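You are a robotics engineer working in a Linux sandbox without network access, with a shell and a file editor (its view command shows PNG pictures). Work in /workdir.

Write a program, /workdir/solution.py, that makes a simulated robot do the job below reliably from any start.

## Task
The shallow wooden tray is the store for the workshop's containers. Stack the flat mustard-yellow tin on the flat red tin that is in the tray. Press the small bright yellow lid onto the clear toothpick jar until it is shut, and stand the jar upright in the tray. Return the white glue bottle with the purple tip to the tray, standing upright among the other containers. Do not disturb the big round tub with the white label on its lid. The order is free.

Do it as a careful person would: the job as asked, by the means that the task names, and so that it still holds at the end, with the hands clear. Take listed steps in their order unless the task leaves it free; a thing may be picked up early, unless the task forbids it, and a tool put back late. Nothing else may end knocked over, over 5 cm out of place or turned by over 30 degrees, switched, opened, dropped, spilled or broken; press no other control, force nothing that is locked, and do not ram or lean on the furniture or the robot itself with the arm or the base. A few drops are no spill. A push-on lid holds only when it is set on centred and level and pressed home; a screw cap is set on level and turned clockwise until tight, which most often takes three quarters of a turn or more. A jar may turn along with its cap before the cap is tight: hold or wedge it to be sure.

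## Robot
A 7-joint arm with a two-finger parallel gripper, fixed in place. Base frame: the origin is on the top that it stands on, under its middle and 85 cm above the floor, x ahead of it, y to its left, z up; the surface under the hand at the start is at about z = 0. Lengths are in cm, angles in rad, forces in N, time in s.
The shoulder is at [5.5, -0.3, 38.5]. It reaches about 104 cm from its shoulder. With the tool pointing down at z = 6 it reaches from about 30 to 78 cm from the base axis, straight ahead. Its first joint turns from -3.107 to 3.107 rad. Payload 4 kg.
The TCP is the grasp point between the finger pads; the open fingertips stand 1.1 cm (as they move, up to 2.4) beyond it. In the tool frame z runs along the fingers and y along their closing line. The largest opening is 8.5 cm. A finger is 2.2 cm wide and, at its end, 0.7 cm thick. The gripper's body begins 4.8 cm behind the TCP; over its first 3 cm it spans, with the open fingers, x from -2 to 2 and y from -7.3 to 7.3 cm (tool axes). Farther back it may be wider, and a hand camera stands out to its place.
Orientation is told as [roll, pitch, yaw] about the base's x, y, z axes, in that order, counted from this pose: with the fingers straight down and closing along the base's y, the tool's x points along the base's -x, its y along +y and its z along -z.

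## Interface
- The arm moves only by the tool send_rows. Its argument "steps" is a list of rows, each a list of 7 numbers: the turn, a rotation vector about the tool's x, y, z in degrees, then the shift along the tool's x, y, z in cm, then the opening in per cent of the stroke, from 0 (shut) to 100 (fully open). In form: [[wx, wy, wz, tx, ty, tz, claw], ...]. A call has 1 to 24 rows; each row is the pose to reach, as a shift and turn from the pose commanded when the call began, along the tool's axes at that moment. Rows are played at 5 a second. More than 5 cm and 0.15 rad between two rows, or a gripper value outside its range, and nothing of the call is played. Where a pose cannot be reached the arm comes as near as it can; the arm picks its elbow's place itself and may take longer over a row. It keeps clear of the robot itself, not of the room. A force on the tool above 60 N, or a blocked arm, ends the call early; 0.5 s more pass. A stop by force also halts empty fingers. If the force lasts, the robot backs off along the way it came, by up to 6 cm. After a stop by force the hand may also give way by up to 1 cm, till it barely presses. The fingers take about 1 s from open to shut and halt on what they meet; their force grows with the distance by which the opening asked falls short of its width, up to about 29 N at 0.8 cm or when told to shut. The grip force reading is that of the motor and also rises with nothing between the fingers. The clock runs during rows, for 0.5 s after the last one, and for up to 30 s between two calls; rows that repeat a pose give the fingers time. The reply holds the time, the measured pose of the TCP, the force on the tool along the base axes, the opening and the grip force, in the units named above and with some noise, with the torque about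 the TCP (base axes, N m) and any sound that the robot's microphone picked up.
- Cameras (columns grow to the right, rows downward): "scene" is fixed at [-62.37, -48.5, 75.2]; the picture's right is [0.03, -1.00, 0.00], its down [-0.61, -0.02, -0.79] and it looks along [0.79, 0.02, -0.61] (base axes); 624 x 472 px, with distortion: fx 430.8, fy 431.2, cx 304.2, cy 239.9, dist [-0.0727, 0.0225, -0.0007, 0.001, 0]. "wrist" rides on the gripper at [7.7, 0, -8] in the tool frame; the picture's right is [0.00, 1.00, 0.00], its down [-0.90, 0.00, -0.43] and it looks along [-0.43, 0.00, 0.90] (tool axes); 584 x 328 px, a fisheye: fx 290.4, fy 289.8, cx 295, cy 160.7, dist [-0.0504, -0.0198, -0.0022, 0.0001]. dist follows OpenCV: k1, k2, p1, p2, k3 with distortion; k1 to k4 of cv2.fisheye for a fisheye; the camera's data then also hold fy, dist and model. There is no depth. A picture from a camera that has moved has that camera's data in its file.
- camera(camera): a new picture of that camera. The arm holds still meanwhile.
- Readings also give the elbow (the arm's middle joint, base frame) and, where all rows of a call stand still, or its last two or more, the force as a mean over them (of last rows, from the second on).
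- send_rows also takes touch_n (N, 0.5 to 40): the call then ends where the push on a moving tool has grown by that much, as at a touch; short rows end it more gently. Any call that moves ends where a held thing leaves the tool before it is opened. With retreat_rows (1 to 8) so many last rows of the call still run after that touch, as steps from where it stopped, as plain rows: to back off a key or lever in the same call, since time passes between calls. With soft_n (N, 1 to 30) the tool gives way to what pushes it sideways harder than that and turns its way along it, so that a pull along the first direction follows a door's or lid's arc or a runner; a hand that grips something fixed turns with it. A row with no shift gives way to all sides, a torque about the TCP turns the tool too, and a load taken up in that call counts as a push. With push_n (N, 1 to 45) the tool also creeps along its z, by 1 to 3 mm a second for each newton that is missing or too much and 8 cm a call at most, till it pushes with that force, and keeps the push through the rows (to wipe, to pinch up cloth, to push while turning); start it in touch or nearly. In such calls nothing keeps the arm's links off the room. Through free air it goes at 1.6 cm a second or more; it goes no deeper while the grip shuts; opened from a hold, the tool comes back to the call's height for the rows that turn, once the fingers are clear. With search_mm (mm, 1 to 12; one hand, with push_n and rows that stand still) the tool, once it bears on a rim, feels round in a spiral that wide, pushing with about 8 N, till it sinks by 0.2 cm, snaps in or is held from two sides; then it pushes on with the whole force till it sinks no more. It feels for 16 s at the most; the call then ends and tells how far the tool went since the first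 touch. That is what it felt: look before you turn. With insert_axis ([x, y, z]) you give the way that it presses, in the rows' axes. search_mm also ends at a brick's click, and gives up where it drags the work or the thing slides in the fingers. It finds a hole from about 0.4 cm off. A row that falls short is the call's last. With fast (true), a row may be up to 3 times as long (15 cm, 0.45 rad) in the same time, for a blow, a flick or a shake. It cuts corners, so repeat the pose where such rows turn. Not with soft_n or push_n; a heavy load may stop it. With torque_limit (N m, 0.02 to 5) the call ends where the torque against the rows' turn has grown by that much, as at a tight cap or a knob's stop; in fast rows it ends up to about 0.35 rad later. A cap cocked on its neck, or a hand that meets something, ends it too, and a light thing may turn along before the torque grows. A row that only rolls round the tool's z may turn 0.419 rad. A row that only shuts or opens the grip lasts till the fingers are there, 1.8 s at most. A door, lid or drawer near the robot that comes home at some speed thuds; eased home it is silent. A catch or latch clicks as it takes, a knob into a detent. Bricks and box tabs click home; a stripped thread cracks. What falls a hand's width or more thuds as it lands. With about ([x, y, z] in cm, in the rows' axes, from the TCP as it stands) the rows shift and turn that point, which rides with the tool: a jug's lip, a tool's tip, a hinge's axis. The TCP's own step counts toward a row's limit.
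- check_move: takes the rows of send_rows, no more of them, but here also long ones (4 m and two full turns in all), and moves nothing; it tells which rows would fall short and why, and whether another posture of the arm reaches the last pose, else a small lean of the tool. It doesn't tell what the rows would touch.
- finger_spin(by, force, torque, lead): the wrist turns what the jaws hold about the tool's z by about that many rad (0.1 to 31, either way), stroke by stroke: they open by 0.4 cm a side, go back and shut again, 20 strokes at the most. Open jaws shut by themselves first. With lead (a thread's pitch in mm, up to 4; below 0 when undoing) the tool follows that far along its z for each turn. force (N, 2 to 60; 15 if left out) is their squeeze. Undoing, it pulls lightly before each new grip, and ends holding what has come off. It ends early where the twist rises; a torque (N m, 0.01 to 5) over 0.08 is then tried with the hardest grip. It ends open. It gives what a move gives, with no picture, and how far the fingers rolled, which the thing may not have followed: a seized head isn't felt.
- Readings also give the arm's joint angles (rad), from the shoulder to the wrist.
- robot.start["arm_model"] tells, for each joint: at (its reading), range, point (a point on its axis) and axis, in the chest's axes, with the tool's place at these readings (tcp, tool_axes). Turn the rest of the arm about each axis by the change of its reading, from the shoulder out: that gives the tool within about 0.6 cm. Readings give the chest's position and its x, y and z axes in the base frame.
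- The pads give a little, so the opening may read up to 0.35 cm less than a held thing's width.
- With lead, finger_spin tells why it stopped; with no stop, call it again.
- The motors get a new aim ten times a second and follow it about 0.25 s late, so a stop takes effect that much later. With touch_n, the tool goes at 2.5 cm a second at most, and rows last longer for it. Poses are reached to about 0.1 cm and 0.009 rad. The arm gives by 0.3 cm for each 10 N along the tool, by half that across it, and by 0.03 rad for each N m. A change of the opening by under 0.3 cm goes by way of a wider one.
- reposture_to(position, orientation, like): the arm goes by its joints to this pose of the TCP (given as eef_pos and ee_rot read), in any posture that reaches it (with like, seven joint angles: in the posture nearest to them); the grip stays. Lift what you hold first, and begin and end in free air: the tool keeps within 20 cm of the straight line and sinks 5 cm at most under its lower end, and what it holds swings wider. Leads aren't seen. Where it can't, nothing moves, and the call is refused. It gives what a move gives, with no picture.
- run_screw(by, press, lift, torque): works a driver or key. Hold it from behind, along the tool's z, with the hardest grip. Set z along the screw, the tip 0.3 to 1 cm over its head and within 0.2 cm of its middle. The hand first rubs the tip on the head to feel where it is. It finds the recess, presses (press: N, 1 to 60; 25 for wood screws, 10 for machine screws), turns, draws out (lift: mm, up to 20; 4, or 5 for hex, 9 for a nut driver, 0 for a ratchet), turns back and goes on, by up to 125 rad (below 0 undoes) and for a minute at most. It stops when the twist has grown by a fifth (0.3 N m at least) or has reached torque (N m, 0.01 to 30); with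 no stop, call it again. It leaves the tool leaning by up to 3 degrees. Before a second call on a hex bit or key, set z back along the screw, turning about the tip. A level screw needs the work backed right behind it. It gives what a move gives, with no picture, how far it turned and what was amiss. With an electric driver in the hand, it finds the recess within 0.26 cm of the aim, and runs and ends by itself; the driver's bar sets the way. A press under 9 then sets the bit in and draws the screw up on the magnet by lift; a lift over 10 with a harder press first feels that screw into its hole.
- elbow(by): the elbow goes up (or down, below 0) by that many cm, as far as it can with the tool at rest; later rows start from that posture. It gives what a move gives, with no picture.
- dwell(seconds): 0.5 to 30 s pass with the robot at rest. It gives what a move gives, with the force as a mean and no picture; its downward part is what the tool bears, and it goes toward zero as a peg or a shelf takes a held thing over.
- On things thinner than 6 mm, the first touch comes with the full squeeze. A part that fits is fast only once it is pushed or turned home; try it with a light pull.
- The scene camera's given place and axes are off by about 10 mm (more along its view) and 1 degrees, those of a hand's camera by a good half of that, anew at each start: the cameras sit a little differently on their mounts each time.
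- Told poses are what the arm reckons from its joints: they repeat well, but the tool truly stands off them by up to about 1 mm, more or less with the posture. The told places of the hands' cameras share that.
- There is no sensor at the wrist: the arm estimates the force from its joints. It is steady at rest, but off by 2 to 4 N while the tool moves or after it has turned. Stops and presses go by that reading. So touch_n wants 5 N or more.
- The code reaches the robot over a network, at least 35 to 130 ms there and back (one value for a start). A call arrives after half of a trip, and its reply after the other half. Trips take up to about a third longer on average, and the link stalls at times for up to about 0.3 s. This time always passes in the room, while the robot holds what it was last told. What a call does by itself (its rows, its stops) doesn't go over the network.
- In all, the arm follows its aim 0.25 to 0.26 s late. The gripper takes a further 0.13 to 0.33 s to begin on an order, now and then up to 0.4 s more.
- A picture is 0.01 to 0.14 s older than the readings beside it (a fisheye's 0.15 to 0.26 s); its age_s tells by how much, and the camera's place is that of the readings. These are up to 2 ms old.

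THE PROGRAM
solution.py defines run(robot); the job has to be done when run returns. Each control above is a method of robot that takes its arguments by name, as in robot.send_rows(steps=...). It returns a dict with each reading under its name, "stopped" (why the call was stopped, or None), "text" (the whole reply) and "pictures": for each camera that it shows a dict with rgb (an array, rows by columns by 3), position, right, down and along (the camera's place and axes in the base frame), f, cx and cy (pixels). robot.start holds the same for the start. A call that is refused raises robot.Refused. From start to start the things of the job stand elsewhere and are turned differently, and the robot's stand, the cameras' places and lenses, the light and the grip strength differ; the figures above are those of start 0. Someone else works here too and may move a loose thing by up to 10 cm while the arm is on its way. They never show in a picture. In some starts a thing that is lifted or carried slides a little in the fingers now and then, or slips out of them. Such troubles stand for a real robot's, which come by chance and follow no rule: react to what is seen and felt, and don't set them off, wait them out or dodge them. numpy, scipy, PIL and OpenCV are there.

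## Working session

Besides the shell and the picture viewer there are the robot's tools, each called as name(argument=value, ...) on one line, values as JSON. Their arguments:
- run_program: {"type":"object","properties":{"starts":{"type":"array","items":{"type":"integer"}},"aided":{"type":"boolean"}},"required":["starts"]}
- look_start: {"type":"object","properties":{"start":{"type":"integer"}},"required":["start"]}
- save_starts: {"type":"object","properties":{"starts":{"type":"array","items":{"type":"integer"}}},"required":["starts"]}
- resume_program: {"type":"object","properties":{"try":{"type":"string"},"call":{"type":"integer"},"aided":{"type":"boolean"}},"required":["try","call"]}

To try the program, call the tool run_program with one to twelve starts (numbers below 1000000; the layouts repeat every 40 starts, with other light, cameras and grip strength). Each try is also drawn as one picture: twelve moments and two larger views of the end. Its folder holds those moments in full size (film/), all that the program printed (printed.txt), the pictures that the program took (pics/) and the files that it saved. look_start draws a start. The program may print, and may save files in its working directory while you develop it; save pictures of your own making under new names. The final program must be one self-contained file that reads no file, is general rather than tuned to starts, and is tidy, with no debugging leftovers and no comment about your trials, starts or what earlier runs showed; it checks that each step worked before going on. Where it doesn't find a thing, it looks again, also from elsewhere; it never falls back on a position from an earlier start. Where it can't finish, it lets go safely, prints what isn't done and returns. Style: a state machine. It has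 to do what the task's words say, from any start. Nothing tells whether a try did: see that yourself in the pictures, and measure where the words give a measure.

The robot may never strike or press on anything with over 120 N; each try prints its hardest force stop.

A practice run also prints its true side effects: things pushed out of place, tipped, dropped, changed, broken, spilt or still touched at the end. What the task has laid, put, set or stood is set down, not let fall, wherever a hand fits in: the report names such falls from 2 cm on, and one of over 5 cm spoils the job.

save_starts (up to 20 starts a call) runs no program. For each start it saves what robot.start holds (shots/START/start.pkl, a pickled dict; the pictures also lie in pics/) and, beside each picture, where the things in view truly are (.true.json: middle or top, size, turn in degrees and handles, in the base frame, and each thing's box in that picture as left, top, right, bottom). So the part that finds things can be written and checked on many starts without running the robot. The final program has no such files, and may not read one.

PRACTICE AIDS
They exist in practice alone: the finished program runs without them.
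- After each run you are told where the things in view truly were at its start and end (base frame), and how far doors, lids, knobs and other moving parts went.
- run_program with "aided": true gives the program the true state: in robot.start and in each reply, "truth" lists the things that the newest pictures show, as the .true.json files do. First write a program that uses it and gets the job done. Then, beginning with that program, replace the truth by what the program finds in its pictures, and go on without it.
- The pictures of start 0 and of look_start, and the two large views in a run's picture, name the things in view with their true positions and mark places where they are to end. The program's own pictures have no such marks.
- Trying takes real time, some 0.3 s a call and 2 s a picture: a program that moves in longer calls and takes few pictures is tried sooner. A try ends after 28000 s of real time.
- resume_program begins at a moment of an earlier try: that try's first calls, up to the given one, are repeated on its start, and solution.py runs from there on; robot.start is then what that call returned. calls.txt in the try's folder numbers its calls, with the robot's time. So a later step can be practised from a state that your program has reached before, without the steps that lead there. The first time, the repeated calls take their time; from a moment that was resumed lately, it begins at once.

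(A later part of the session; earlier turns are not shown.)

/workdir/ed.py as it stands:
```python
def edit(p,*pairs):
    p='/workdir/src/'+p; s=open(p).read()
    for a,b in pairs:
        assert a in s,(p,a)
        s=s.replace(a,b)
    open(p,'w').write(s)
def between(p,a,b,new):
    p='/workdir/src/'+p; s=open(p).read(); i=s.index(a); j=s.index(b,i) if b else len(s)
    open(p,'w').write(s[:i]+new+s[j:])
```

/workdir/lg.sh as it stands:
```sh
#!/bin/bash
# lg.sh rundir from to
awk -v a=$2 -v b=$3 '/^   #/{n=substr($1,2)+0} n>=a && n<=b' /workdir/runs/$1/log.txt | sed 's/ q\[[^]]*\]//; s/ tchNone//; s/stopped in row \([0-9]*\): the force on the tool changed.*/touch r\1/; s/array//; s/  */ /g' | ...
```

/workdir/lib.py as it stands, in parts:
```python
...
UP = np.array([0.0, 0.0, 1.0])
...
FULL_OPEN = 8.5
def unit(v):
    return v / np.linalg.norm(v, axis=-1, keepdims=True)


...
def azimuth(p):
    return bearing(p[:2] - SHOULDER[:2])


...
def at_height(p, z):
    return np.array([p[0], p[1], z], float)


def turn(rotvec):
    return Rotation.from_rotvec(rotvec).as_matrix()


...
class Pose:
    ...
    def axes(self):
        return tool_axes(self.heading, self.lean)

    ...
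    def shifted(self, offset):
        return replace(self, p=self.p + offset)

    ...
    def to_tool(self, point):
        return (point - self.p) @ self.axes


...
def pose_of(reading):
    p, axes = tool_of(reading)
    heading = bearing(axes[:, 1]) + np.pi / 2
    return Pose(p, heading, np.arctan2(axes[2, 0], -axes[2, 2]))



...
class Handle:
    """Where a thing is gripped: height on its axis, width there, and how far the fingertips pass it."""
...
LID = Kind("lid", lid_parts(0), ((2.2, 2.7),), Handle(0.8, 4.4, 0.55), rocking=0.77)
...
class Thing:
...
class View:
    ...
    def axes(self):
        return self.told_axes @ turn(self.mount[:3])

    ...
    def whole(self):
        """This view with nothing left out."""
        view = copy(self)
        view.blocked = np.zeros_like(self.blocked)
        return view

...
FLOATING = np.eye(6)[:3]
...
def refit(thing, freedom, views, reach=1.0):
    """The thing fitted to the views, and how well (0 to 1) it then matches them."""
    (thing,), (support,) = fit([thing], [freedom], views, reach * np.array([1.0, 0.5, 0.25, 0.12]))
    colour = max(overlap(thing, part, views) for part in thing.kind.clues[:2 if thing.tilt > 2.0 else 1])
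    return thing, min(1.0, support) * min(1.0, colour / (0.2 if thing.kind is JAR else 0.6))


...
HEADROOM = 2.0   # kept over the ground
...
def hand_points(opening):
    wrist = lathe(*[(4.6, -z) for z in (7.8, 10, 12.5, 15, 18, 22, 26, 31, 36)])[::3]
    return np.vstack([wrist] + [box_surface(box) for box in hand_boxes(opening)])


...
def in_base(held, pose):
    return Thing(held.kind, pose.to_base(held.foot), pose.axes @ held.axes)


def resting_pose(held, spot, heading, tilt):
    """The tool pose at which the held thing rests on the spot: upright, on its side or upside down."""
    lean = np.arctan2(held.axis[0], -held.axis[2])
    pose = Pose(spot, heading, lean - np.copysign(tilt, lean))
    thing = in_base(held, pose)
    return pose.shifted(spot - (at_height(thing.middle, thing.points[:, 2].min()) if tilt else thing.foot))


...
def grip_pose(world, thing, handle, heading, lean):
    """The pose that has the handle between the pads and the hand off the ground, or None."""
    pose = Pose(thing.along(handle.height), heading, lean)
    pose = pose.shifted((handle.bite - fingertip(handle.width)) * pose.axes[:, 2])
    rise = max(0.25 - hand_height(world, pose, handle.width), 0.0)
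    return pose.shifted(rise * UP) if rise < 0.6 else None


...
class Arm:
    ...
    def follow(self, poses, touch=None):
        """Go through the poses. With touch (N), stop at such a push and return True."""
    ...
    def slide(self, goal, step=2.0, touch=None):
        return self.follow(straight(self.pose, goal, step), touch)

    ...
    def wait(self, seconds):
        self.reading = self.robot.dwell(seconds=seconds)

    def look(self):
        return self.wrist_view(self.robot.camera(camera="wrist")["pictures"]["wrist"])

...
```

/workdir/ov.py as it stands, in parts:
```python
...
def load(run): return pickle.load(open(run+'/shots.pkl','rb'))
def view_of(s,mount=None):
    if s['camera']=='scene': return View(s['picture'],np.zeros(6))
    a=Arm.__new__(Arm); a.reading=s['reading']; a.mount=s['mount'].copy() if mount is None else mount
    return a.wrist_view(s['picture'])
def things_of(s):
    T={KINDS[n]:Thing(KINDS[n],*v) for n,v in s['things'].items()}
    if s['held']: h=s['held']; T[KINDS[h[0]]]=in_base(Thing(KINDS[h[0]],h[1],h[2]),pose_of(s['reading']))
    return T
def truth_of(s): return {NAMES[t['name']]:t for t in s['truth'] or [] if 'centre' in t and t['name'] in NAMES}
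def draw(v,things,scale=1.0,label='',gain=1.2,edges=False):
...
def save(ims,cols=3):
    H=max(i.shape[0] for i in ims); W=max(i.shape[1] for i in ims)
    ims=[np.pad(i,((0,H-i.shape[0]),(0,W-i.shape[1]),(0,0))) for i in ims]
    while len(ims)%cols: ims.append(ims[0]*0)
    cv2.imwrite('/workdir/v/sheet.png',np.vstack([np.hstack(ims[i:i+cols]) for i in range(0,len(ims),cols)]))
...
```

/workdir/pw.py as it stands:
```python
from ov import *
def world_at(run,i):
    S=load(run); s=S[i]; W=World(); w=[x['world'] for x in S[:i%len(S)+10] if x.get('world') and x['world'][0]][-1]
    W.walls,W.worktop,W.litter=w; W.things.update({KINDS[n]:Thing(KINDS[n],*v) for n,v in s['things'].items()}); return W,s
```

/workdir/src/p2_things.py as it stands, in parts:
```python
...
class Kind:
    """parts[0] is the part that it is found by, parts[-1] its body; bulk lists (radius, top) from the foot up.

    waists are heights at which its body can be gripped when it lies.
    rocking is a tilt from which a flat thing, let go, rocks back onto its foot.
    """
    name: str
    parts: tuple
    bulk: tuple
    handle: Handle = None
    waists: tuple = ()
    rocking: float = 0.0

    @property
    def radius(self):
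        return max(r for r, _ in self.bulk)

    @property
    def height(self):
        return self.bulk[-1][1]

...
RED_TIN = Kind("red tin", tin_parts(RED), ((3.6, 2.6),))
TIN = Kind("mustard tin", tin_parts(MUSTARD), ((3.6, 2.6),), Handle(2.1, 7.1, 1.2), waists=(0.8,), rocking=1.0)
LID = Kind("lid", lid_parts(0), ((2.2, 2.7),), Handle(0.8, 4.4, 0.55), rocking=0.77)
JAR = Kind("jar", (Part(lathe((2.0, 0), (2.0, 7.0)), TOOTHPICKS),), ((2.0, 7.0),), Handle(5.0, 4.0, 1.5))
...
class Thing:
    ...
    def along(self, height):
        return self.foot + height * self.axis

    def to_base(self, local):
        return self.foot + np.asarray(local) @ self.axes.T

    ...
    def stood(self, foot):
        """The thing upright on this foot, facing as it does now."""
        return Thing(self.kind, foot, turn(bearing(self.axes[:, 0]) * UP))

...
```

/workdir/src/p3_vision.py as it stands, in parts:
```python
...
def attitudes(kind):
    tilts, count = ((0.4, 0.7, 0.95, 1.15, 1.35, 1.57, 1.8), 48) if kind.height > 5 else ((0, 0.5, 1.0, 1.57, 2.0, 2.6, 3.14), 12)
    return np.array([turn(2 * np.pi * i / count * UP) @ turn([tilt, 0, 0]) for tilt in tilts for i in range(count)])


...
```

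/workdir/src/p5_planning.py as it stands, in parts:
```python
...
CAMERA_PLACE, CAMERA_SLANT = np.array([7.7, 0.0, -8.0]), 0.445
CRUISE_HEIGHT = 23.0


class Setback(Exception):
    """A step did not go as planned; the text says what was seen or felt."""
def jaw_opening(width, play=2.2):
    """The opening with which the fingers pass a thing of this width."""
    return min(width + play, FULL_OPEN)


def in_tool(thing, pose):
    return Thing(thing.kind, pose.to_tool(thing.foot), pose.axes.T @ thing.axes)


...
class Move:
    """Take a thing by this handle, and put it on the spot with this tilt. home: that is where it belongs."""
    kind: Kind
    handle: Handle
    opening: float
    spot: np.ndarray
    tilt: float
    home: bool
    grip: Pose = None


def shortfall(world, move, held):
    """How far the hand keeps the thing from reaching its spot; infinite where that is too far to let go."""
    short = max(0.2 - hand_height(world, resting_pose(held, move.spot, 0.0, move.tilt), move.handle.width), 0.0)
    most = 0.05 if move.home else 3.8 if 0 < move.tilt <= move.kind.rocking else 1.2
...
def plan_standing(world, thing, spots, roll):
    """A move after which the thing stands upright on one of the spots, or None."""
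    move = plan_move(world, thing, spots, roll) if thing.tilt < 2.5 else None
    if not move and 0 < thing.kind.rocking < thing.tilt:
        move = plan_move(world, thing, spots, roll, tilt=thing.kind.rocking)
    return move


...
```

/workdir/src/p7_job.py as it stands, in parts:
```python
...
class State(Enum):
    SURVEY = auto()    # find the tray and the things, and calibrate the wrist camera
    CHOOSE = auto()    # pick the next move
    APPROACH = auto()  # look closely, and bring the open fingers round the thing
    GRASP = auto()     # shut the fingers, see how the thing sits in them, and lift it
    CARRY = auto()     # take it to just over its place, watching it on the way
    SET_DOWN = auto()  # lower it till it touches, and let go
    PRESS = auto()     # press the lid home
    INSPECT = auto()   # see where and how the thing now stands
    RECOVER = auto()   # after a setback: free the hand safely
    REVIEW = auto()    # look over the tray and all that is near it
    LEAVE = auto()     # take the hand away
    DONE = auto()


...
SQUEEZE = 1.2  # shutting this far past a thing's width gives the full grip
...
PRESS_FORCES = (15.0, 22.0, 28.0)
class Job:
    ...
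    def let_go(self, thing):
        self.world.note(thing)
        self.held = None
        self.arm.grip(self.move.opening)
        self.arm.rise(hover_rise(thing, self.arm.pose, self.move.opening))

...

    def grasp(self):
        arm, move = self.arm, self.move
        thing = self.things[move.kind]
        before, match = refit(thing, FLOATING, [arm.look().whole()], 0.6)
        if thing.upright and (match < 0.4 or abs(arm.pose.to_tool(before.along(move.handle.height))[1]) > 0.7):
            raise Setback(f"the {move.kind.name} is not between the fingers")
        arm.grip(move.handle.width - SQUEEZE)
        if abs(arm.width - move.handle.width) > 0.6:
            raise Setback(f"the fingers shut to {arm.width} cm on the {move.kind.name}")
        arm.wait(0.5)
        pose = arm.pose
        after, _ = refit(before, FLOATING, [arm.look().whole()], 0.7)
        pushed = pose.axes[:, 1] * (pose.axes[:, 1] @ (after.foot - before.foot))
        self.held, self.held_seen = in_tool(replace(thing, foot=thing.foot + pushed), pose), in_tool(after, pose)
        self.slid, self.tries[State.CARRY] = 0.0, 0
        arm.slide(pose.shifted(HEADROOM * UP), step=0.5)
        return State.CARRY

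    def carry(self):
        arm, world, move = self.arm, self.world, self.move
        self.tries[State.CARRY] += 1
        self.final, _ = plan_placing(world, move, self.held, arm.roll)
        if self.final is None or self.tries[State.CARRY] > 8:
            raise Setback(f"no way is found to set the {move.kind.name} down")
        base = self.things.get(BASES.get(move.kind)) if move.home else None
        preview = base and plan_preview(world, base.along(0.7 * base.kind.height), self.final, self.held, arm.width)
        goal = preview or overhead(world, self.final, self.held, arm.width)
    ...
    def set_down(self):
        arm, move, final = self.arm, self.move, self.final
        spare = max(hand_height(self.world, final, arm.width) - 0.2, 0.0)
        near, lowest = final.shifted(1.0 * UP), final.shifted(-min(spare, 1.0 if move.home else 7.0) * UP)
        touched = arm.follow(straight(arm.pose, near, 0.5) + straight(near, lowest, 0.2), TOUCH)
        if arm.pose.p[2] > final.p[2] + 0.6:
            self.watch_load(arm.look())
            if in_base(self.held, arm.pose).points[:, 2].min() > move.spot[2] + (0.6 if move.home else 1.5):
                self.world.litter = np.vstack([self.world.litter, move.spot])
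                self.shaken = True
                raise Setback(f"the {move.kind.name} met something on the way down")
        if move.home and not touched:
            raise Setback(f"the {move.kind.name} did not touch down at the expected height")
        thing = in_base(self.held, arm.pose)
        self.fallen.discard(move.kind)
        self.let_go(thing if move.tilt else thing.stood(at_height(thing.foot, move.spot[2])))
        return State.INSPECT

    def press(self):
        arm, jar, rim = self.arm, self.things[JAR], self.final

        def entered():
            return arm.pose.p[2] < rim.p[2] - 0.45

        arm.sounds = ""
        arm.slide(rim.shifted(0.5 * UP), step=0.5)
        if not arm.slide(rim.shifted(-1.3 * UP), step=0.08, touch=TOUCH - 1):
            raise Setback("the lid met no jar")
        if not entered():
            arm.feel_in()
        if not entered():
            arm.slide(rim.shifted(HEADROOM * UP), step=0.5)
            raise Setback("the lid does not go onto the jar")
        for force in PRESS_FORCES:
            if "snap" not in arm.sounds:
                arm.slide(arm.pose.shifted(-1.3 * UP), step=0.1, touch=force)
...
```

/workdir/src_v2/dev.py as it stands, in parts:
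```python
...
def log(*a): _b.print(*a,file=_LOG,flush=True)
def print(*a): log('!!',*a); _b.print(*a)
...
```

```bash
cd /workdir && cat > st.sh <<'E'
#!/bin/bash
# st.sh rundir : condensed story
awk '/^   #/{n=$1; if($2~/^pic/) p=$0; next} /^(  move|!!|\*\*|  = |END)/{print n, $0}' /workdir/runs/$1/log.txt | sed 's/  */ /g; s/stopped in row [0-9]*: the held thing left.*/LEFT/' | cut -c1-${2:-130}
E
chmod +x st.sh; ./st.sh 022_start123 | sed -n '14,90p'
```

```text
#82 = mustard tin [ 2.65 -65.7 0. ] tilt0.00 err[0.15 0.2 ]
#94 = red tin [ 14.04 -40.35 0.4 ] tilt0.00 err[0.04 0.15]
#101 = mustard tin [ 13.99 -40.38 3. ] tilt0.00 err[0.09 0.12]
#101 move lid h0.8 w4.4 o6.6 l0.0 r0.00 -> [ 15.94 -22.74 7. ] tilt0.0 homeTrue
#110 = lid [ 17.08 -67.86 0. ] tilt0.00 err[0.08 0.14]
#120 ** DROP lid [ -7.89 -20.69 12.33] 0.0
#123 !! carry: left the tool
#131 = lid [ 11.12 -27.72 2.7 ] tilt3.14 err[0.02 0.18]
#137 move lid h0.8 w4.4 o6.6 l-0.9 r-1.87 -> [ -9.01 -72.79 0. ] tilt0.8 homeFalse
#146 = lid [ 11.12 -27.72 2.7 ] tilt3.14 err[0.02 0.18]
#154 !! The lid has slid by 1.8 cm in the fingers.
#154 = jar [ 15.94 -22.74 0. ] tilt0.00 err[-0.06 0.26]
#154 !! carry: no way is found to set the lid down
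#159 !! The lid has slid by 0.8 cm in the fingers.
#159 = jar [ 15.94 -22.74 0. ] tilt0.00 err[-0.06 0.26]
#163 = jar [ 15.94 -22.74 0. ] tilt0.00 err[-0.06 0.26]
#171 = lid [ 16.17 -71.2 2.7 ] tilt3.14 err[ 0.17 -0. ]
#171 move lid h0.8 w4.4 o6.6 l-0.9 r-2.25 -> [ -5.01 -72.79 0. ] tilt0.8 homeFalse
#180 = lid [ 16.17 -71.2 2.7 ] tilt3.14 err[ 0.17 -0. ]
#188 !! The lid has slid by 1.3 cm in the fingers.
#188 = jar [ 15.94 -22.74 0. ] tilt0.00 err[-0.06 0.26]
#188 !! carry: no way is found to set the lid down
#196 ** true slide lid [0.05 0.2 0.13] tilt 90
#196 = jar [ 15.94 -22.74 0. ] tilt0.00 err[-0.06 0.26]
#198 ** true slide lid [0.03 0.23 0.15] tilt 90
#204 = lid [ 11.78 -74.6 2.7 ] tilt3.14 err[-0.02 -0. ]
#204 move lid h0.8 w4.4 o6.6 l-0.9 r-2.61 -> [ -9.01 -72.79 0. ] tilt0.8 homeFalse
#214 = lid [ 11.78 -74.6 2.7 ] tilt3.14 err[-0.02 -0. ]
#224 !! The lid has slid by 0.8 cm in the fingers.
#224 = jar [ 15.94 -22.74 0. ] tilt0.00 err[-0.06 0.26]
#234 ** true slide lid [0.07 0.28 0.04] tilt 98
#238 ** true slide lid [-0.1 0.19 0.11] tilt 48
#238 = jar [ 15.94 -22.74 0. ] tilt0.00 err[-0.06 0.26]
#249 = lid [ -6.7 -77.06 2.7 ] tilt3.14 err[-0.1 0.04]
#249 move lid h0.8 w4.4 o6.6 l-0.9 r-2.61 -> [ -9.01 -72.79 0. ] tilt0.8 homeFalse
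#259 = lid [ -6.7 -77.06 2.7 ] tilt3.14 err[-0.1 0.04]
#267 !! The lid has slid by 0.9 cm in the fingers.
#267 = jar [ 15.94 -22.74 0. ] tilt0.00 err[-0.06 0.26]
#276 ** true slide lid [0.05 0.29 0.07] tilt 98
#280 ** true slide lid [-0.1 0.3 0.06] tilt 48
#280 = jar [ 15.94 -22.74 0. ] tilt0.00 err[-0.06 0.26]
#291 = lid [ -7.51 -79.82 2.7 ] tilt3.14 err[-0.01 0.28]
#291 move lid h0.8 w4.4 o6.6 l-0.9 r-2.61 -> [ -9.01 -72.79 0. ] tilt0.8 homeFalse
#300 = lid [ -7.51 -79.82 2.7 ] tilt3.14 err[-0.01 0.28]
#308 !! The lid has slid by 0.8 cm in the fingers.
#308 = jar [ 15.94 -22.74 0. ] tilt0.00 err[-0.06 0.26]
#317 ** true slide lid [0.01 0.22 0.02] tilt 98
#321 ** true slide lid [-0.07 0.33 0.02] tilt 48
#321 = jar [ 15.94 -22.74 0. ] tilt0.00 err[-0.06 0.26]
#332 = lid [-10.62 -78.99 2.7 ] tilt3.14 err[0.28 0.21]
#332 move lid h0.8 w4.4 o6.6 l-0.9 r-2.61 -> [ -9.01 -72.79 0. ] tilt0.8 homeFalse
#341 = lid [-10.62 -78.99 2.7 ] tilt3.14 err[0.28 0.21]
#349 !! The lid has slid by 0.6 cm in the fingers.
#349 = jar [ 15.94 -22.74 0. ] tilt0.00 err[-0.06 0.26]
#355 ** true slide lid [0.09 0.19 0.06] tilt 128
#358 ** true slide lid [0.01 0.27 0.03] tilt 94
#358 !! The lid has slid by 0.2 cm in the fingers.
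#358 = jar [ 15.94 -22.74 0. ] tilt0.00 err[-0.06 0.26]
#360 ** true slide lid [0. 0.24 0.07] tilt 123
#362 ** true slide lid [-0.09 0.32 0.03] tilt 79
#365 ** true slide lid [-0.03 0.32 0.05] tilt 43
#365 = jar [ 15.94 -22.74 0. ] tilt0.00 err[-0.06 0.26]
#372 ** #373 t680 REPOSTURE p[ 7.09 -44.78 36.04] q[-1.55 0.37 -0.01 1.55 0. 1.22 0. ] 
#375 = lid [ -7. -78.58 2.7 ] tilt3.14 err[-0.1 0.22]
#375 move lid h0.8 w4.4 o6.6 l-0.9 r-2.61 -> [ -9.01 -72.79 0. ] tilt0.8 homeFalse
#385 = lid [ -7. -78.58 2.7 ] tilt3.14 err[-0.1 0.22]
#393 !! The lid has slid by 1.0 cm in the fingers.
#393 = jar [ 15.94 -22.74 0. ] tilt0.00 err[-0.06 0.26]
#395 !! The lid has slid by 0.2 cm in the fingers.
#395 = jar [ 15.94 -22.74 0. ] tilt0.00 err[-0.06 0.26]
#395 !! carry: no way is found to set the lid down
#401 ** true slide lid [0.06 0.17 0.11] tilt 90
#401 = jar [ 15.94 -22.74 0. ] tilt0.00 err[-0.06 0.26]
#409 = lid [ -3.55 -74.15 2.7 ] tilt3.14 err[ 0.15 -0.05]
#409 move lid h0.8 w4.4 o6.6 l-0.9 r-2.43 -> [ -7.01 -72.79 0. ] tilt0.8 homeFalse
#419 = lid [ -3.55 -74.15 2.7 ] tilt3.14 err[ 0.15 -0.05]
#427 !! The lid has slid by 0.9 cm in the fingers.
```

```bash
cd /workdir && ./lg.sh 022_start123 214 249 | grep -v "rec " ; python - <<'E'
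from ov import *
S=load('runs/022_start123')
for i,s in enumerate(S):
    T=truth_of(s).get(LID)
    if s['held'] and T and 40<T['tilt']<55: print(i,T,s['reading']['eef_pos'],things_of(s)[LID].middle,things_of(s)[LID].tilt)
E
cat o1.txt | cut -c1-200
```

```text
 #214 t362 n8 tch8.0 p[ 11.05 -73.45 3.43] l-0.90 r-2.60 F[-1.0, 0.0, -0.4] w6.64 f0 
 = lid [ 11.78 -74.6 2.7 ] tilt3.14 err[-0.02 -0. ]
GRASP lid
 #215 pic77 [11.8, -74.6, 1.4] tilt 180
 #216 t364 n3 p[ 11.04 -73.45 3.47] l-0.90 r-2.61 F[-0.8, -0.4, 0.1] w4.4 f37 
 #218 pic78 [11.7, -74.6, 1.4] tilt 180
 #219 t367 ELBOW 8.2 [-17.41 -34.69 43.21]->[-16.9 -34.9 43.71] p[ 11.05 -73.44 3.47] 
 #220 t369 n7 p[ 10.99 -73.45 5.53] l-0.90 r-2.61 F[0.9, 0.5, -0.3] w4.4 f37 
CARRY lid
 #221 t371 ELBOW 7.7 [-17.01 -34.49 45.41]->[-17.01 -34.49 45.41] p[ 11. -73.45 5.52] 
 #222 t374 n12 p[ 7.74 -72.92 6.52] l-0.03 r-2.60 F[1.7, 0.4, -0.7] w4.4 f37 
 #223 t375 n2 p[ 7.69 -73. 6.57] l-0.03 r-2.60 F[0.6, 0.6, 0.4] w4.4 f37 
 #224 pic79 [7.3, -72.5, 4.2] tilt 131
!! The lid has slid by 0.8 cm in the fingers.
 = jar [ 15.94 -22.74 0. ] tilt0.00 err[-0.06 0.26]
CARRY lid
 #225 t380 n14 p[ 4.29 -72.66 6.1 ] l-0.01 r-1.77 F[1.1, 1.9, -0.6] w4.4 f37 
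 #226 pic80 [3.5, -72.5, 3.7] tilt 129
 #227 t383 n14 p[ 0.63 -72.19 6.04] l-0.00 r-0.82 F[0.5, -1.7, -2.6] w4.4 f36 
 #228 pic81 [0.0, -72.8, 3.6] tilt 129
 #229 t387 n14 p[ -3.02 -71.77 6.06] l-0.00 r0.12 F[-0.2, -2.0, -1.0] w4.4 f37 
 #230 pic82 [-3.1, -72.6, 3.7] tilt 129
 #231 t390 n12 p[ -6.7 -71.35 5.35] l0.53 r0.55 F[1.2, -1.4, 0.2] w4.4 f37 
 #232 t394 ELBOW 5.9 [-19.12 -31.81 49.9 ]->[ -7.7 -36.11 55.3 ] p[ -6.64 -71.33 5.31] 
 #233 t395 n2 p[ -6.65 -71.33 5.3 ] l0.53 r0.55 F[2.3, -1.3, -0.9] w4.4 f36 
 #234 pic83 [-6.1, -73.2, 3.7] tilt 98
** true slide lid [0.07 0.28 0.04] tilt 98
 #235 t398 n12 p[-10.14 -70.9 6.42] l1.40 r0.54 F[4.3, -0.7, -0.9] w4.4 f37 
 #236 t400 ELBOW 25.8 [-28.11 -12.1 16.89]->[-28.19 -12.2 17.1 ] p[-10.1 -70.91 6.43] 
 #237 t400 n2 p[-10.01 -70.89 6.43] l1.40 r0.54 F[3.1, -0.1, -2.0] w4.4 f36 
 #238 pic84 [-9.3, -73.3, 6.7] tilt 48
** true slide lid [-0.1 0.19 0.11] tilt 48
 = jar [ 15.94 -22.74 0. ] tilt0.00 err[-0.06 0.26]
SET_DOWN lid
 #239 t402 n7 tch6.0 p[-10. -70.91 4.41] l1.41 r0.54 F[1.6, 0.2, 1.3] w4.4 f36 
 #240 t404 n3 p[-10. -70.91 4.4 ] l1.40 r0.55 F[1.5, 0.1, 0.7] w6.6 f0 
 #241 t407 ELBOW 24.6 [-27.4 -12.21 15.99]->[-28.59 -13.09 18.42] p[-10.02 -70.91 4.44] 
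 #242 t409 n8 p[-10.04 -70.92 13.27] l1.40 r0.54 F[0.6, 0.3, 0.5] w6.6 f0 
INSPECT lid
 #243 t414 ELBOW 28.3 [-30.19 -12.48 21.01]->[-32.2 -16.4 31.82] p[-10. -70.91 13.29] 
 #244 t417 n12 p[ -9.5 -71.46 22.98] l0.56 r0.54 F[-0.8, -0.4, 0.6] w6.6 f0 
 #245 t420 ELBOW 6.5 [-19.52 -26.29 59.2 ]->[ -7.89 -29.51 65. ] p[ -9.6 -71.46 23. ] 
 #246 t423 n9 p[ -9.3 -71.76 20.53] l0.09 r0.55 F[-3.8, -3.3, 0.5] w6.6 f0 
 #247 pic85 [-6.6, -77.1, 1.4] tilt 180
 #248 t427 n19 p[ -7.22 -71.44 16.63] l0.10 r-0.58 F[-3.6, -2.3, 1.0] w6.6 f0 
 #249 pic86 [-6.6, -77.1, 1.4] tilt 180
 = lid [ -6.7 -77.06 2.7 ] tilt3.14 err[-0.1 0.04]
CHOOSE lid
 move lid h0.8 w4.4 o6.6 l-0.9 r-2.61 -> [ -9.01 -72.79 0. ] tilt0.8 homeFalse
APPROACH lid
84 {'name': 'toothpick jar lid', 'centre': [-9.3, -73.3, 6.7], 'size': [4.4, 4.3, 2.7], 'yaw': 21.0, 'tilt': 48, 'foot_top_z': [4.1, 9.3]} [-10.01, -70.89, 6.43] [ -8.99 -72.78   7.44] 0.7698963999066157
96 {'name': 'toothpick jar lid', 'centre': [-9.2, -73.4, 6.6], 'size': [4.4, 4.3, 2.7], 'yaw': -165.0, 'tilt': 48, 'foot_top_z': [3.9, 9.2]} [-9.87, -70.91, 6.4] [ -9.04 -72.8    7.53] 0.7694184306447058
108 {'name': 'toothpick jar lid', 'centre': [-9.0, -73.4, 6.4], 'size': [4.4, 4.3, 2.7], 'yaw': 14.0, 'tilt': 48, 'foot_top_z': [3.7, 9.1]} [-9.65, -70.8, 6.31] [ -8.96 -72.78   7.36] 0.7729830407237824
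122 {'name': 'toothpick jar lid', 'centre': [-8.9, -73.4, 7.6], 'size': [4.4, 4.3, 2.7], 'yaw': 95.0, 'tilt': 43, 'foot_top_z': [4.9, 10.4]} [-9.56, -70.89, 7.08] [ -9.03 -72.74   8.08] 0.7695136098054651
146 {'name': 'toothpick jar lid', 'centre': [-6.8, -73.1, 6.9], 'size': [4.4, 4.3, 2.7], 'yaw': 158.0, 'tilt': 48, 'foot_top_z': [3.8, 10.0]} [-7.92, -70.94, 6.47] [ -7.01 -72.76   7.68] 0.7665549711039714
162 {'name': 'toothpick jar lid', 'centre': [-8.9, -73.3, 6.7], 'size': [4.4, 4.3, 2.7], 'yaw': -3.0, 'tilt': 48, 'foot_top_z': [3.6, 9.8]} [-9.56, -70.84, 6.4] [ -9.05 -72.78   7.61] 0.7702469656806941
174 {'name': 'toothpick jar lid', 'centre': [-9.3, -73.2, 6.5], 'size': [4.4, 4.3, 2.7], 'yaw': -167.0, 'tilt': 49, 'foot_top_z': [3.7, 9.2]} [-9.98, -70.64, 6.37] [ -9.   -72.79   7.16] 0.7719436829250104
186 {'name': 'toothpick jar lid', 'centre': [-8.8, -73.3, 6.7], 'size': [4.4, 4.3, 2.7], 'yaw': -17.0, 'tilt': 47, 'foot_top_z': [3.5, 9.8]} [-9.48, -70.88, 6.46] [ -9.02 -72.76   7.63] 0.7638013477190887
198 {'name': 'toothpick jar lid', 'centre': [-9.0, -73.2, 6.5], 'size': [4.4, 4.3, 2.7], 'yaw': 179.0, 'tilt': 49, 'foot_top_z': [3.4, 9.6]} [-9.68, -70.69, 6.44] [ -9.02 -72.78   7.41] 0.7742712753214163
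210 {'name': 'toothpick jar lid', 'centre': [-9.1, -73.4, 6.5], 'size': [4.4, 4.3, 2.7], 'yaw': -11.0, 'tilt': 49, 'foot_top_z': [3.3, 9.7]} [-9.74, -70.99, 6.41] [ -9.01 -72.72   7.57] 0.7749883526075116
17 58 FAIL [ 16. -31.] tilt1.6 az117 {'choose: no way is found to move the bottle': 2}
24 80 OK [-13. -19.] tilt1.6 az68 tle:h8,l-0.1,r1.2>0.0(l1.5,r-0.2) tle:h14,l0.0,r-0.3>H(l0.0,r-0.3) {'inspect: there is no clear route': 16}
['bottle', 'out'] 25 / 26 cpu [ 5.9 14.6] moves 2.0
```

```bash
cd /workdir && python - <<'E'
from ov import *
S=load('runs/022_start123'); ims=[]
for i in (77,78,79,80,83,84):
    s=S[i]; v=view_of(s).whole(); T=[things_of(s)[LID]]
    if s['held']: T=[in_base(Thing(LID,*s['held'][3]),pose_of(s['reading']))]
    im=draw(v,T,2.0,str(i),gain=2.0,edges=True)[150:600,350:830]; cv2.putText(im,str(i),(5,20),0,0.7,(0,0,255),2); ims.append(im)
    if s['held']: print(i,s['held'][1],s['held'][3][0],pose_of(s['reading']).to_tool(np.array(truth_of(s)[LID]['centre']))-1.35*s['held'][2][:,2])
save(ims,3)
E
```

```text
79 [-0.25 -0.19  1.55] [-0.89  0.24  2.12] [-0.35 -0.06  1.51]
80 [ 0.24 -0.35  1.15] [-0.4   0.08  1.71] [-0.29  0.01  1.63]
83 [ 0.24 -0.35  1.15] [-0.4   0.08  1.71] [-0.25  0.2   1.6 ]
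84 [ 0.24 -0.35  1.15] [-0.4   0.08  1.71] [-0.42  0.11  1.67]
```

View /workdir/v/sheet.png

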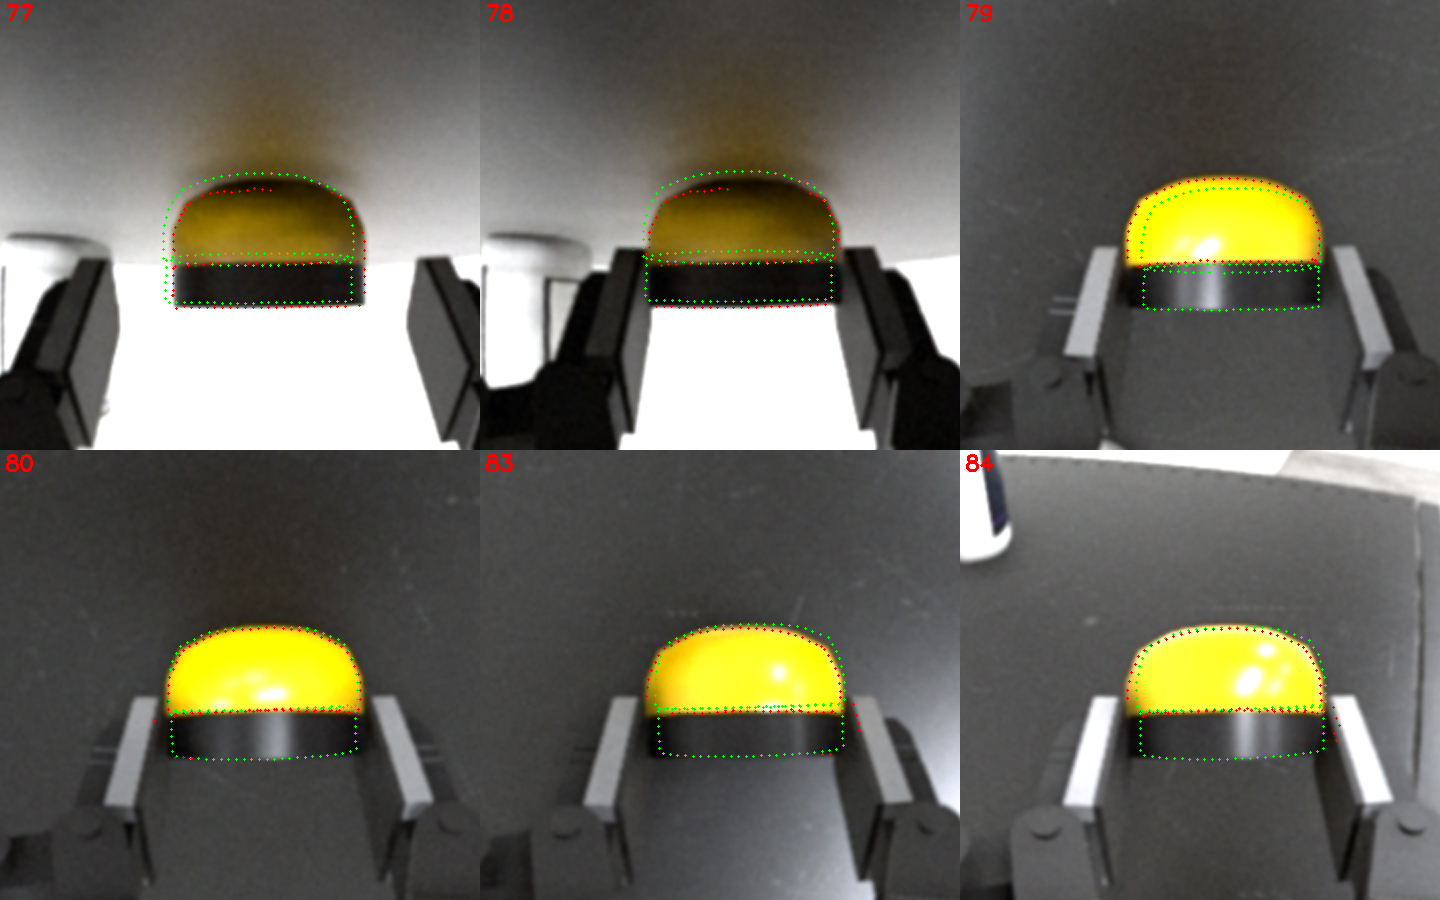

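```bash
cd /workdir && cat > e2.py <<'E'
from ed import *
edit('p2_things.py',
("    rocking is a tilt from which a flat thing, let go, rocks back onto its foot.\n","    rocking is a tilt from which a flat thing can be rocked onto its foot.\n"),
("rocking=1.0)","rocking=1.05)"),("rocking=0.77)","rocking=1.05)"))
edit('p5_planning.py',
("    most = 0.05 if move.home else 3.2 if 0 < move.tilt <= move.kind.rocking else 1.2\n".replace('3.2','3.8'),"    most = 0.05 if move.home or move.rocks else 1.2\n"),
('''    grip: Pose = None
''','''    grip: Pose = None

    @property
    def rocks(self):
        return 0 < self.tilt <= self.kind.rocking
'''))
between('p7_job.py','    def grasp(self):','    def carry(self):','''    def grasp(self):
        arm, move = self.arm, self.move
        thing = seen = self.things[move.kind]
        if thing.upright:
            seen, match = refit(thing, FLOATING, [arm.look().whole()], 0.6)
            if match < 0.4 or abs(arm.pose.to_tool(seen.along(move.handle.height))[1]) > 0.7:
                raise Setback(f"the {move.kind.name} is not between the fingers")
        arm.grip(move.handle.width - SQUEEZE)
        if abs(arm.width - move.handle.width) > 0.6:
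            raise Setback(f"the fingers shut to {arm.width} cm on the {move.kind.name}")
        if thing.upright:
            arm.wait(0.5)
            before, (seen, _) = seen, refit(seen, FLOATING, [arm.look().whole()], 0.7)
            closing = arm.pose.axes[:, 1]
            thing = replace(thing, foot=thing.foot + closing * (closing @ (seen.foot - before.foot)))
        self.held, self.held_seen = in_tool(thing, arm.pose), in_tool(seen, arm.pose)
        self.slid, self.tries[State.CARRY] = 0.0, 0
        arm.slide(arm.pose.shifted(HEADROOM * UP), step=0.5)
        return State.CARRY

''')
edit('p7_job.py',
("    PRESS = auto()     # press the lid home\n","    ROCK = auto()      # finish turning a flat thing over, against the worktop\n    PRESS = auto()     # press the lid home\n"),
('''        thing = in_base(self.held, arm.pose)
        self.fallen.discard(move.kind)
        self.let_go(thing if move.tilt else thing.stood(at_height(thing.foot, move.spot[2])))
        return State.INSPECT
''','''        self.fallen.discard(move.kind)
        if move.rocks:
            return State.ROCK
        thing = in_base(self.held, arm.pose)
        self.let_go(thing if move.tilt else thing.stood(at_height(thing.foot, move.spot[2])))
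        return State.INSPECT

    def rock(self):
        """Bear on the tilted thing's low edge and draw the fingers round it, so that it turns upright between the pads."""
        start, thing = self.arm.pose, in_base(self.held, self.arm.pose)
        edge, pinch = min(thing.points, key=lambda point: point[2]), thing.along(self.move.handle.height)
        hinge = (thing.tilt - 0.3) * unit(np.cross(thing.axis, UP))
        poses = []
        for share in np.linspace(0, 1, 12):
            pose = replace(start, lean=start.lean * (1 - share / 4))
            place = edge + turn(share * hinge) @ (pinch - edge) - 0.25 * UP
            poses.append(pose.shifted(place - pose.to_base(start.to_tool(pinch))))
        self.arm.follow(poses, touch=PRESS_FORCES[-1])
        self.let_go(thing.stood(at_height(place, self.move.spot[2])))
        return State.INSPECT
'''))
E
python e2.py && cat > src/exp5.py <<'E'

# ---- practice: the lid is let go from a height, first thing
MOST_TRIES=6
def _setup(j,robot):
    j.order=[LID]; arm=j.arm; follow=arm.follow; todo=[1]
    def f(poses,touch=None):
        if _CUR['state']=='carry' and todo:
            todo.pop(); claw=arm.claw; q=replace(arm.pose.shifted(4*UP),lean=0.9,heading=azimuth(arm.pose.p)); follow([q])
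            log('** DROP'); arm.grip(jaw_opening(arm.width,1.4)); arm.wait(1.0); arm.grip(claw*FULL_OPEN/100)
            raise Setback('left the tool')
        return follow(poses,touch)
    arm.follow=f
    fo=j.rock
    def rock():
        g=arm.grip
        def grip(o): arm.grip=g; arm.look(); g(o)
        arm.grip=grip; arm.look(); return fo()
    j.rock=rock
E
python build.py src/dev.py src/exp5.py
```

```text
(no output)
```

run_program(starts=[126,127], aided=true)

```text
start 126: the program ran to its end; ended at 108 s after 59 calls; force stops 0; side effects: none; picture: runs/023_start126/film.png
truly, at the start (base frame, cm): wax tin middle [5.0, -28.0, 1.2], turned -90.0 degrees; stain tin middle [19.0, -45.5, 1.6], turned -90.0 degrees; toothpick jar middle [21.0, -28.0, 3.5], turned -90.0 degrees; parts tray top [12.0, -50.0, 0.4], turned -90.0 degrees; glue bottle middle [10.8, -83.8, 8.8], turned 23.0 degrees; wood filler tub middle [5.5, -47.5, 4.8], turned -90.0 degrees; stain tin lid middle [19.0, -45.5, 2.5], turned -90.0 degrees; toothpick middle [21.5, -26.9, 3.5], turned -27.0 degrees; toothpick middle [20.8, -27.0, 3.5], turned 98.0 degrees; lid middle [5.5, -47.5, 9.2], turned -90.0 degrees; parts tray middle [12.0, -50.0, 2.0], turned -90.0 degrees; wax tin lid middle [5.0, -28.0, 2.2], turned -90.0 degrees; toothpick jar lid middle [22.0, -73.0, 1.4], turned -90.0 degrees
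truly, at the end (base frame, cm): wax tin middle [5.0, -28.0, 1.2], turned -90.0 degrees; stain tin middle [19.0, -45.5, 1.6], turned -90.0 degrees; toothpick jar middle [21.0, -28.0, 3.5], turned -90.0 degrees; parts tray top [12.0, -50.0, 0.4], turned -90.0 degrees; glue bottle middle [10.8, -83.8, 8.8], turned 23.0 degrees; wood filler tub middle [5.5, -47.5, 4.8], turned -90.0 degrees; wax tin lid middle [5.0, -28.0, 2.2], turned -90.0 degrees; stain tin lid middle [19.0, -45.5, 2.5], turned -90.0 degrees; lid middle [5.5, -47.5, 9.2], turned -90.0 degrees; parts tray middle [12.0, -50.0, 2.0], turned -90.0 degrees; pickup spring middle [24.3, -51.7, 0.6], turned -18.0 degrees; pickup spring middle [23.3, -55.2, 0.6], turned -46.0 degrees
carry: left the tool
choose: no way is found to move the lid
Not done: the lid is not shut on the jar.

start 127: the program ran to its end; ended at 176 s after 95 calls; force stops 0; side effects: none; picture: runs/023_start127/film.png
truly, at the start (base frame, cm): wax tin middle [19.8, -19.8, 1.2], turned -45.0 degrees; stain tin middle [42.1, -22.3, 1.6], turned -45.0 degrees; toothpick jar middle [31.1, -8.5, 3.5], turned -45.0 degrees; parts tray top [40.3, -30.4, 0.4], turned -45.0 degrees; glue bottle middle [56.0, -66.0, 8.8], turned -50.0 degrees; wood filler tub middle [34.0, -33.2, 4.8], turned -45.0 degrees; lid middle [34.0, -33.2, 9.2], turned -45.0 degrees; parts tray middle [40.3, -30.4, 2.0], turned -45.0 degrees; wax tin lid middle [19.8, -19.8, 2.2], turned -45.0 degrees; stain tin lid middle [42.1, -22.3, 2.5], turned -45.0 degrees; toothpick middle [31.1, -9.7, 3.5], turned -45.0 degrees; toothpick middle [30.4, -9.6, 3.5], turned -168.0 degrees; toothpick middle [31.9, -9.7, 3.5], turned 97.0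 degrees; toothpick middle [30.5, -9.0, 3.6], turned -60.0 degrees; toothpick middle [30.2, -8.2, 3.6], turned 159.0 degrees; toothpick middle [29.9, -7.9, 3.6], turned 50.0 degrees
truly, at the end (base frame, cm): wax tin middle [19.8, -19.8, 1.2], turned -45.0 degrees; stain tin middle [42.1, -22.3, 1.6], turned -45.0 degrees; toothpick jar middle [31.1, -8.4, 3.5], turned -44.0 degrees; parts tray top [40.3, -30.4, 0.4], turned -45.0 degrees; glue bottle middle [56.0, -66.0, 8.8], turned -50.0 degrees; wood filler tub middle [34.0, -33.2, 4.8], turned -45.0 degrees; lid middle [34.0, -33.2, 9.2], turned -45.0 degrees; stain tin lid middle [42.1, -22.3, 2.5], turned -45.0 degrees; parts tray middle [40.3, -30.4, 2.0], turned -45.0 degrees; toothpick jar lid middle [31.1, -8.4, 7.6], turned 85.0 degrees; wax tin lid middle [19.8, -19.8, 2.2], turned -45.0 degrees
carry: left the tool
```

```bash
cd /workdir && ./st.sh 023_start126 | tail -n +2; ./st.sh 023_start127 | tail -n +2; n=$(grep -n "^ROCK" runs/023_start127/log.txt | cut -d: -f1); sed -n "$((n-3)),$((n+14))p" runs/023_start127/log.txt | sed 's/ q\[[^]]*\]//' | cut -c1-150
```

```text
#15 move lid h0.8 w4.4 o6.6 l0.1 r0.00 -> [ 21.36 -27.89 7. ] tilt0.0 homeTrue
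#24 = lid [ 21.96 -72.96 0. ] tilt0.00 err[-0.04 0.04]
#30 ** DROP
#33 !! carry: left the tool
#41 = lid [ 20.48 -66.48 2.7 ] tilt3.14 err[-0.02 0.02]
#58 !! choose: no way is found to move the lid
#59 !! Not done: the lid is not shut on the jar.
#59 END ['lid'] 8 s cpu 108 s
#16 move lid h0.8 w4.4 o6.6 l0.0 r-1.40 -> [31.23 -8.34 7. ] tilt0.0 homeTrue
#25 = lid [ 63.52 -39.73 0. ] tilt0.00 err[-0.18 -0.13]
#33 ** DROP
#36 !! carry: left the tool
#39 ** #40 t83 REPOSTURE p[ 40.24 -30.46 36.04] q[-0.74 0.39 -0.02 1.51 0.01 1.24 -0.01] 
#46 = lid [ 57.57 -35.54 0. ] tilt0.00 err[-0.13 -0.14]
#52 move lid h0.8 w4.4 o6.6 l0.0 r-0.17 -> [31.23 -8.34 7. ] tilt0.0 homeTrue
#61 = lid [ 57.59 -35.55 0. ] tilt0.00 err[-0.11 -0.15]
#79 = jar [31.01 -8.6 0. ] tilt0.00 err[-0.09 -0.1 ]
#88 = shut jar [31.03 -8.54 0. ] tilt0.00 err[-0.07 -0.14]
#95 END [] 6 s cpu 176 ssed: invalid option -- '3'
Usage: sed [OPTION]... {script-only-if-no-other-script} [input-file]...

  -n, --quiet, --silent
                 suppress automatic printing of pattern space
      --debug
                 annotate program execution
  -e script, --expression=script
                 add the script to the commands to be executed
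  -f script-file, --file=script-file
                 add the contents of script-file to the commands to be executed
  --follow-symlinks
                 follow symlinks when processing in place
  -i[SUFFIX], --in-place[=SUFFIX]
                 edit files in place (makes backup if SUFFIX supplied)
  -l N, --line-length=N
                 specify the desired line-wrap length for the 'l' command
  --posix
                 disable all GNU extensions.
  -E, -r, --regexp-extended
                 use extended regular expressions in the script
                 (for portability use POSIX -E).
  -s, --separate
                 consider files as separate rather than as a single,
                 continuous long stream.
      --sandbox
                 operate in sandbox mode (disable e/r/w commands).
  -u, --unbuffered
                 load minimal amounts of data from the input files and flush
                 the output buffers more often
  -z, --null-data
                 separate lines by NUL characters
      --help     display this help and exit
      --version  output version information and exit

If no -e, --expression, -f, or --file option is given, then the first
non-option argument is taken as the sed script to interpret.  All
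remaining arguments are names of input files; if no input files are
specified, then the standard input is read.

GNU sed home page: <https://www.gnu.org/software/sed/>.
General help using GNU software: <https://www.gnu.org/gethelp/>.
```

```bash
cd /workdir && cat > t18.py <<'E'
from pw import *
W,s=world_at('runs/023_start126',-1); b=W.things[LID]
for h in (LID.handle,Handle(1.0,4.4,0.55),Handle(0.5,4.4,0.8)):
 for lean in (-.8,-.85,-.9):
    g=grip_pose(W,b,h,0.0,lean)
    if not g: continue
    held=in_tool(b,g); out=[]
    for t in (1.05,1.1,1.15,1.2):
        q=resting_pose(held,np.array([0,-70.,0]),0,t); P=q.to_base(hand_points(4.4)); i=P[:,2].argmin()
        out.append(f'{t}: l{q.lean:.2f} h{P[i,2]:.2f}')
    print(h.height,lean,g.p[2].round(2),out,hand_points(4.4)[i])
E
python t18.py
```

```text
0.8 -0.8 3.09 ['1.05: l1.29 h-0.67', '1.1: l1.24 h-0.16', '1.15: l1.19 h0.36', '1.2: l1.14 h0.87'] [-5.5 -3.  -7. ]
0.8 -0.85 3.02 ['1.05: l1.24 h-0.17', '1.1: l1.19 h0.35', '1.15: l1.14 h0.86', '1.2: l1.09 h1.02'] [-1.1   2.2   2.25]
0.8 -0.9 3.5 ['1.05: l1.19 h0.06', '1.1: l1.14 h0.61', '1.15: l1.09 h0.79', '1.2: l1.04 h0.82'] [-1.1   2.2   2.25]
1.0 -0.8 2.89 ['1.05: l1.29 h-0.57', '1.1: l1.24 h-0.07', '1.15: l1.19 h0.44', '1.2: l1.14 h0.94'] [-5.5 -3.  -7. ]
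1.0 -0.85 2.92 ['1.05: l1.24 h-0.12', '1.1: l1.19 h0.40', '1.15: l1.14 h0.91', '1.2: l1.09 h1.06'] [-1.1   2.2   2.25]
0.5 -0.8 3.21 ['1.05: l1.29 h-0.89', '1.1: l1.24 h-0.37', '1.15: l1.19 h0.14', '1.2: l1.14 h0.66'] [-5.5 -3.  -7. ]
0.5 -0.85 3.16 ['1.05: l1.24 h-0.40', '1.1: l1.19 h0.12', '1.15: l1.14 h0.64', '1.2: l1.09 h0.79'] [-1.1   2.2   2.25]
0.5 -0.9 3.5 ['1.05: l1.19 h-0.11', '1.1: l1.14 h0.44', '1.15: l1.09 h0.62', '1.2: l1.04 h0.64'] [-1.1   2.2   2.25]
```

```bash
cd /workdir && cat > e2.py <<'E'
from ed import *
edit('p2_things.py',
("    rocking is a tilt from which a flat thing can be rocked onto its foot.\n",""),
("    rocking: float = 0.0\n",""),(", rocking=1.05)",")"),
('''    @property
    def colour(self):''','''    @property
    def flat(self):
        return self.height < 2 * self.radius

    @property
    def colour(self):'''))
edit('p3_vision.py',("    tilts, count = ((0.4, 0.7, 0.95, 1.15, 1.35, 1.57, 1.8), 48) if kind.height > 5 else ((0, 0.5, 1.0, 1.57, 2.0, 2.6, 3.14), 12)",
"    tilts, count = ((0, 0.5, 1.0, 1.57, 2.0, 2.6, 3.14), 12) if kind.flat else ((0.4, 0.7, 0.95, 1.15, 1.35, 1.57, 1.8), 48)"))
edit('p5_planning.py',
("CRUISE_HEIGHT = 23.0\n","CRUISE_HEIGHT = 23.0\nROCKING_TILT = 1.1  # the hand can turn an upturned flat thing this far; it is rocked onto its foot from there\n"),
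("move.home or move.rocks","move.home or move.tilt == ROCKING_TILT"),
('''
    @property
    def rocks(self):
        return 0 < self.tilt <= self.kind.rocking
''',''),
("    if not move and 0 < thing.kind.rocking < thing.tilt:","    if not move and thing.kind.flat and thing.tilt > ROCKING_TILT:"),
("tilt=thing.kind.rocking","tilt=ROCKING_TILT"))
edit('p7_job.py',("if move.rocks:","if move.tilt == ROCKING_TILT:"))
edit('exp5.py',("lean=0.9","lean=1.1"))
E
python e2.py && python build.py src/dev.py src/exp5.py
```

```text
(no output)
```

run_program(starts=[126,127], aided=true)

```text
start 126: the program ran to its end; ended at 176 s after 101 calls; force stops 0; side effects: none; picture: runs/024_start126/film.png
truly, at the start (base frame, cm): wax tin middle [5.0, -28.0, 1.2], turned -90.0 degrees; stain tin middle [19.0, -45.5, 1.6], turned -90.0 degrees; toothpick jar middle [21.0, -28.0, 3.5], turned -90.0 degrees; parts tray top [12.0, -50.0, 0.4], turned -90.0 degrees; glue bottle middle [10.8, -83.8, 8.8], turned 23.0 degrees; wood filler tub middle [5.5, -47.5, 4.8], turned -90.0 degrees; stain tin lid middle [19.0, -45.5, 2.5], turned -90.0 degrees; toothpick middle [21.5, -26.9, 3.5], turned -27.0 degrees; toothpick middle [20.8, -27.0, 3.5], turned 98.0 degrees; lid middle [5.5, -47.5, 9.2], turned -90.0 degrees; parts tray middle [12.0, -50.0, 2.0], turned -90.0 degrees; wax tin lid middle [5.0, -28.0, 2.2], turned -90.0 degrees; toothpick jar lid middle [22.0, -73.0, 1.4], turned -90.0 degrees
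truly, at the end (base frame, cm): wax tin middle [5.0, -28.0, 1.2], turned -90.0 degrees; stain tin middle [19.0, -45.5, 1.6], turned -90.0 degrees; toothpick jar middle [21.0, -27.9, 3.5], turned -89.0 degrees; parts tray top [12.0, -50.0, 0.4], turned -90.0 degrees; glue bottle middle [10.8, -83.8, 8.8], turned 23.0 degrees; wood filler tub middle [5.5, -47.5, 4.8], turned -90.0 degrees; lid middle [5.5, -47.5, 9.2], turned -90.0 degrees; parts tray middle [12.0, -50.0, 2.0], turned -90.0 degrees; stain tin lid middle [19.0, -45.5, 2.5], turned -90.0 degrees; toothpick jar lid middle [21.0, -27.9, 7.6], turned -63.0 degrees; wax tin lid middle [5.0, -28.0, 2.2], turned -90.0 degrees
carry: left the tool

start 127: the program ran to its end; ended at 295 s after 161 calls; force stops 0; side effects: none; picture: runs/024_start127/film.png
truly, at the start (base frame, cm): wax tin middle [19.8, -19.8, 1.2], turned -45.0 degrees; stain tin middle [42.1, -22.3, 1.6], turned -45.0 degrees; toothpick jar middle [31.1, -8.5, 3.5], turned -45.0 degrees; parts tray top [40.3, -30.4, 0.4], turned -45.0 degrees; glue bottle middle [56.0, -66.0, 8.8], turned -50.0 degrees; wood filler tub middle [34.0, -33.2, 4.8], turned -45.0 degrees; lid middle [34.0, -33.2, 9.2], turned -45.0 degrees; parts tray middle [40.3, -30.4, 2.0], turned -45.0 degrees; wax tin lid middle [19.8, -19.8, 2.2], turned -45.0 degrees; stain tin lid middle [42.1, -22.3, 2.5], turned -45.0 degrees; toothpick middle [31.1, -9.7, 3.5], turned -45.0 degrees; toothpick middle [30.4, -9.6, 3.5], turned -168.0 degrees; toothpick middle [31.9, -9.7, 3.5], turned 97.0 degrees; toothpick middle [30.5, -9.0, 3.6], turned -60.0 degrees; toothpick middle [30.2, -8.2, 3.6], turned 159.0 degrees; toothpick middle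 [29.9, -7.9, 3.6], turned 50.0 degrees
truly, at the end (base frame, cm): wax tin middle [19.8, -19.8, 1.2], turned -45.0 degrees; stain tin middle [42.1, -22.3, 1.6], turned -45.0 degrees; toothpick jar middle [30.5, -8.6, 3.5], turned -44.0 degrees; parts tray top [40.3, -30.4, 0.4], turned -45.0 degrees; glue bottle middle [56.0, -66.0, 8.8], turned -50.0 degrees; wood filler tub middle [34.0, -33.2, 4.8], turned -45.0 degrees; lid middle [34.0, -33.2, 9.2], turned -45.0 degrees; stain tin lid middle [42.1, -22.3, 2.5], turned -45.0 degrees; parts tray middle [40.3, -30.4, 2.0], turned -45.0 degrees; toothpick jar lid middle [30.5, -8.6, 7.6], turned 7.0 degrees; wax tin lid middle [19.8, -19.8, 2.2], turned -45.0 degrees
carry: left the tool
The lid has slid by 0.2 cm in the fingers.
press: the lid does not go onto the jar
```

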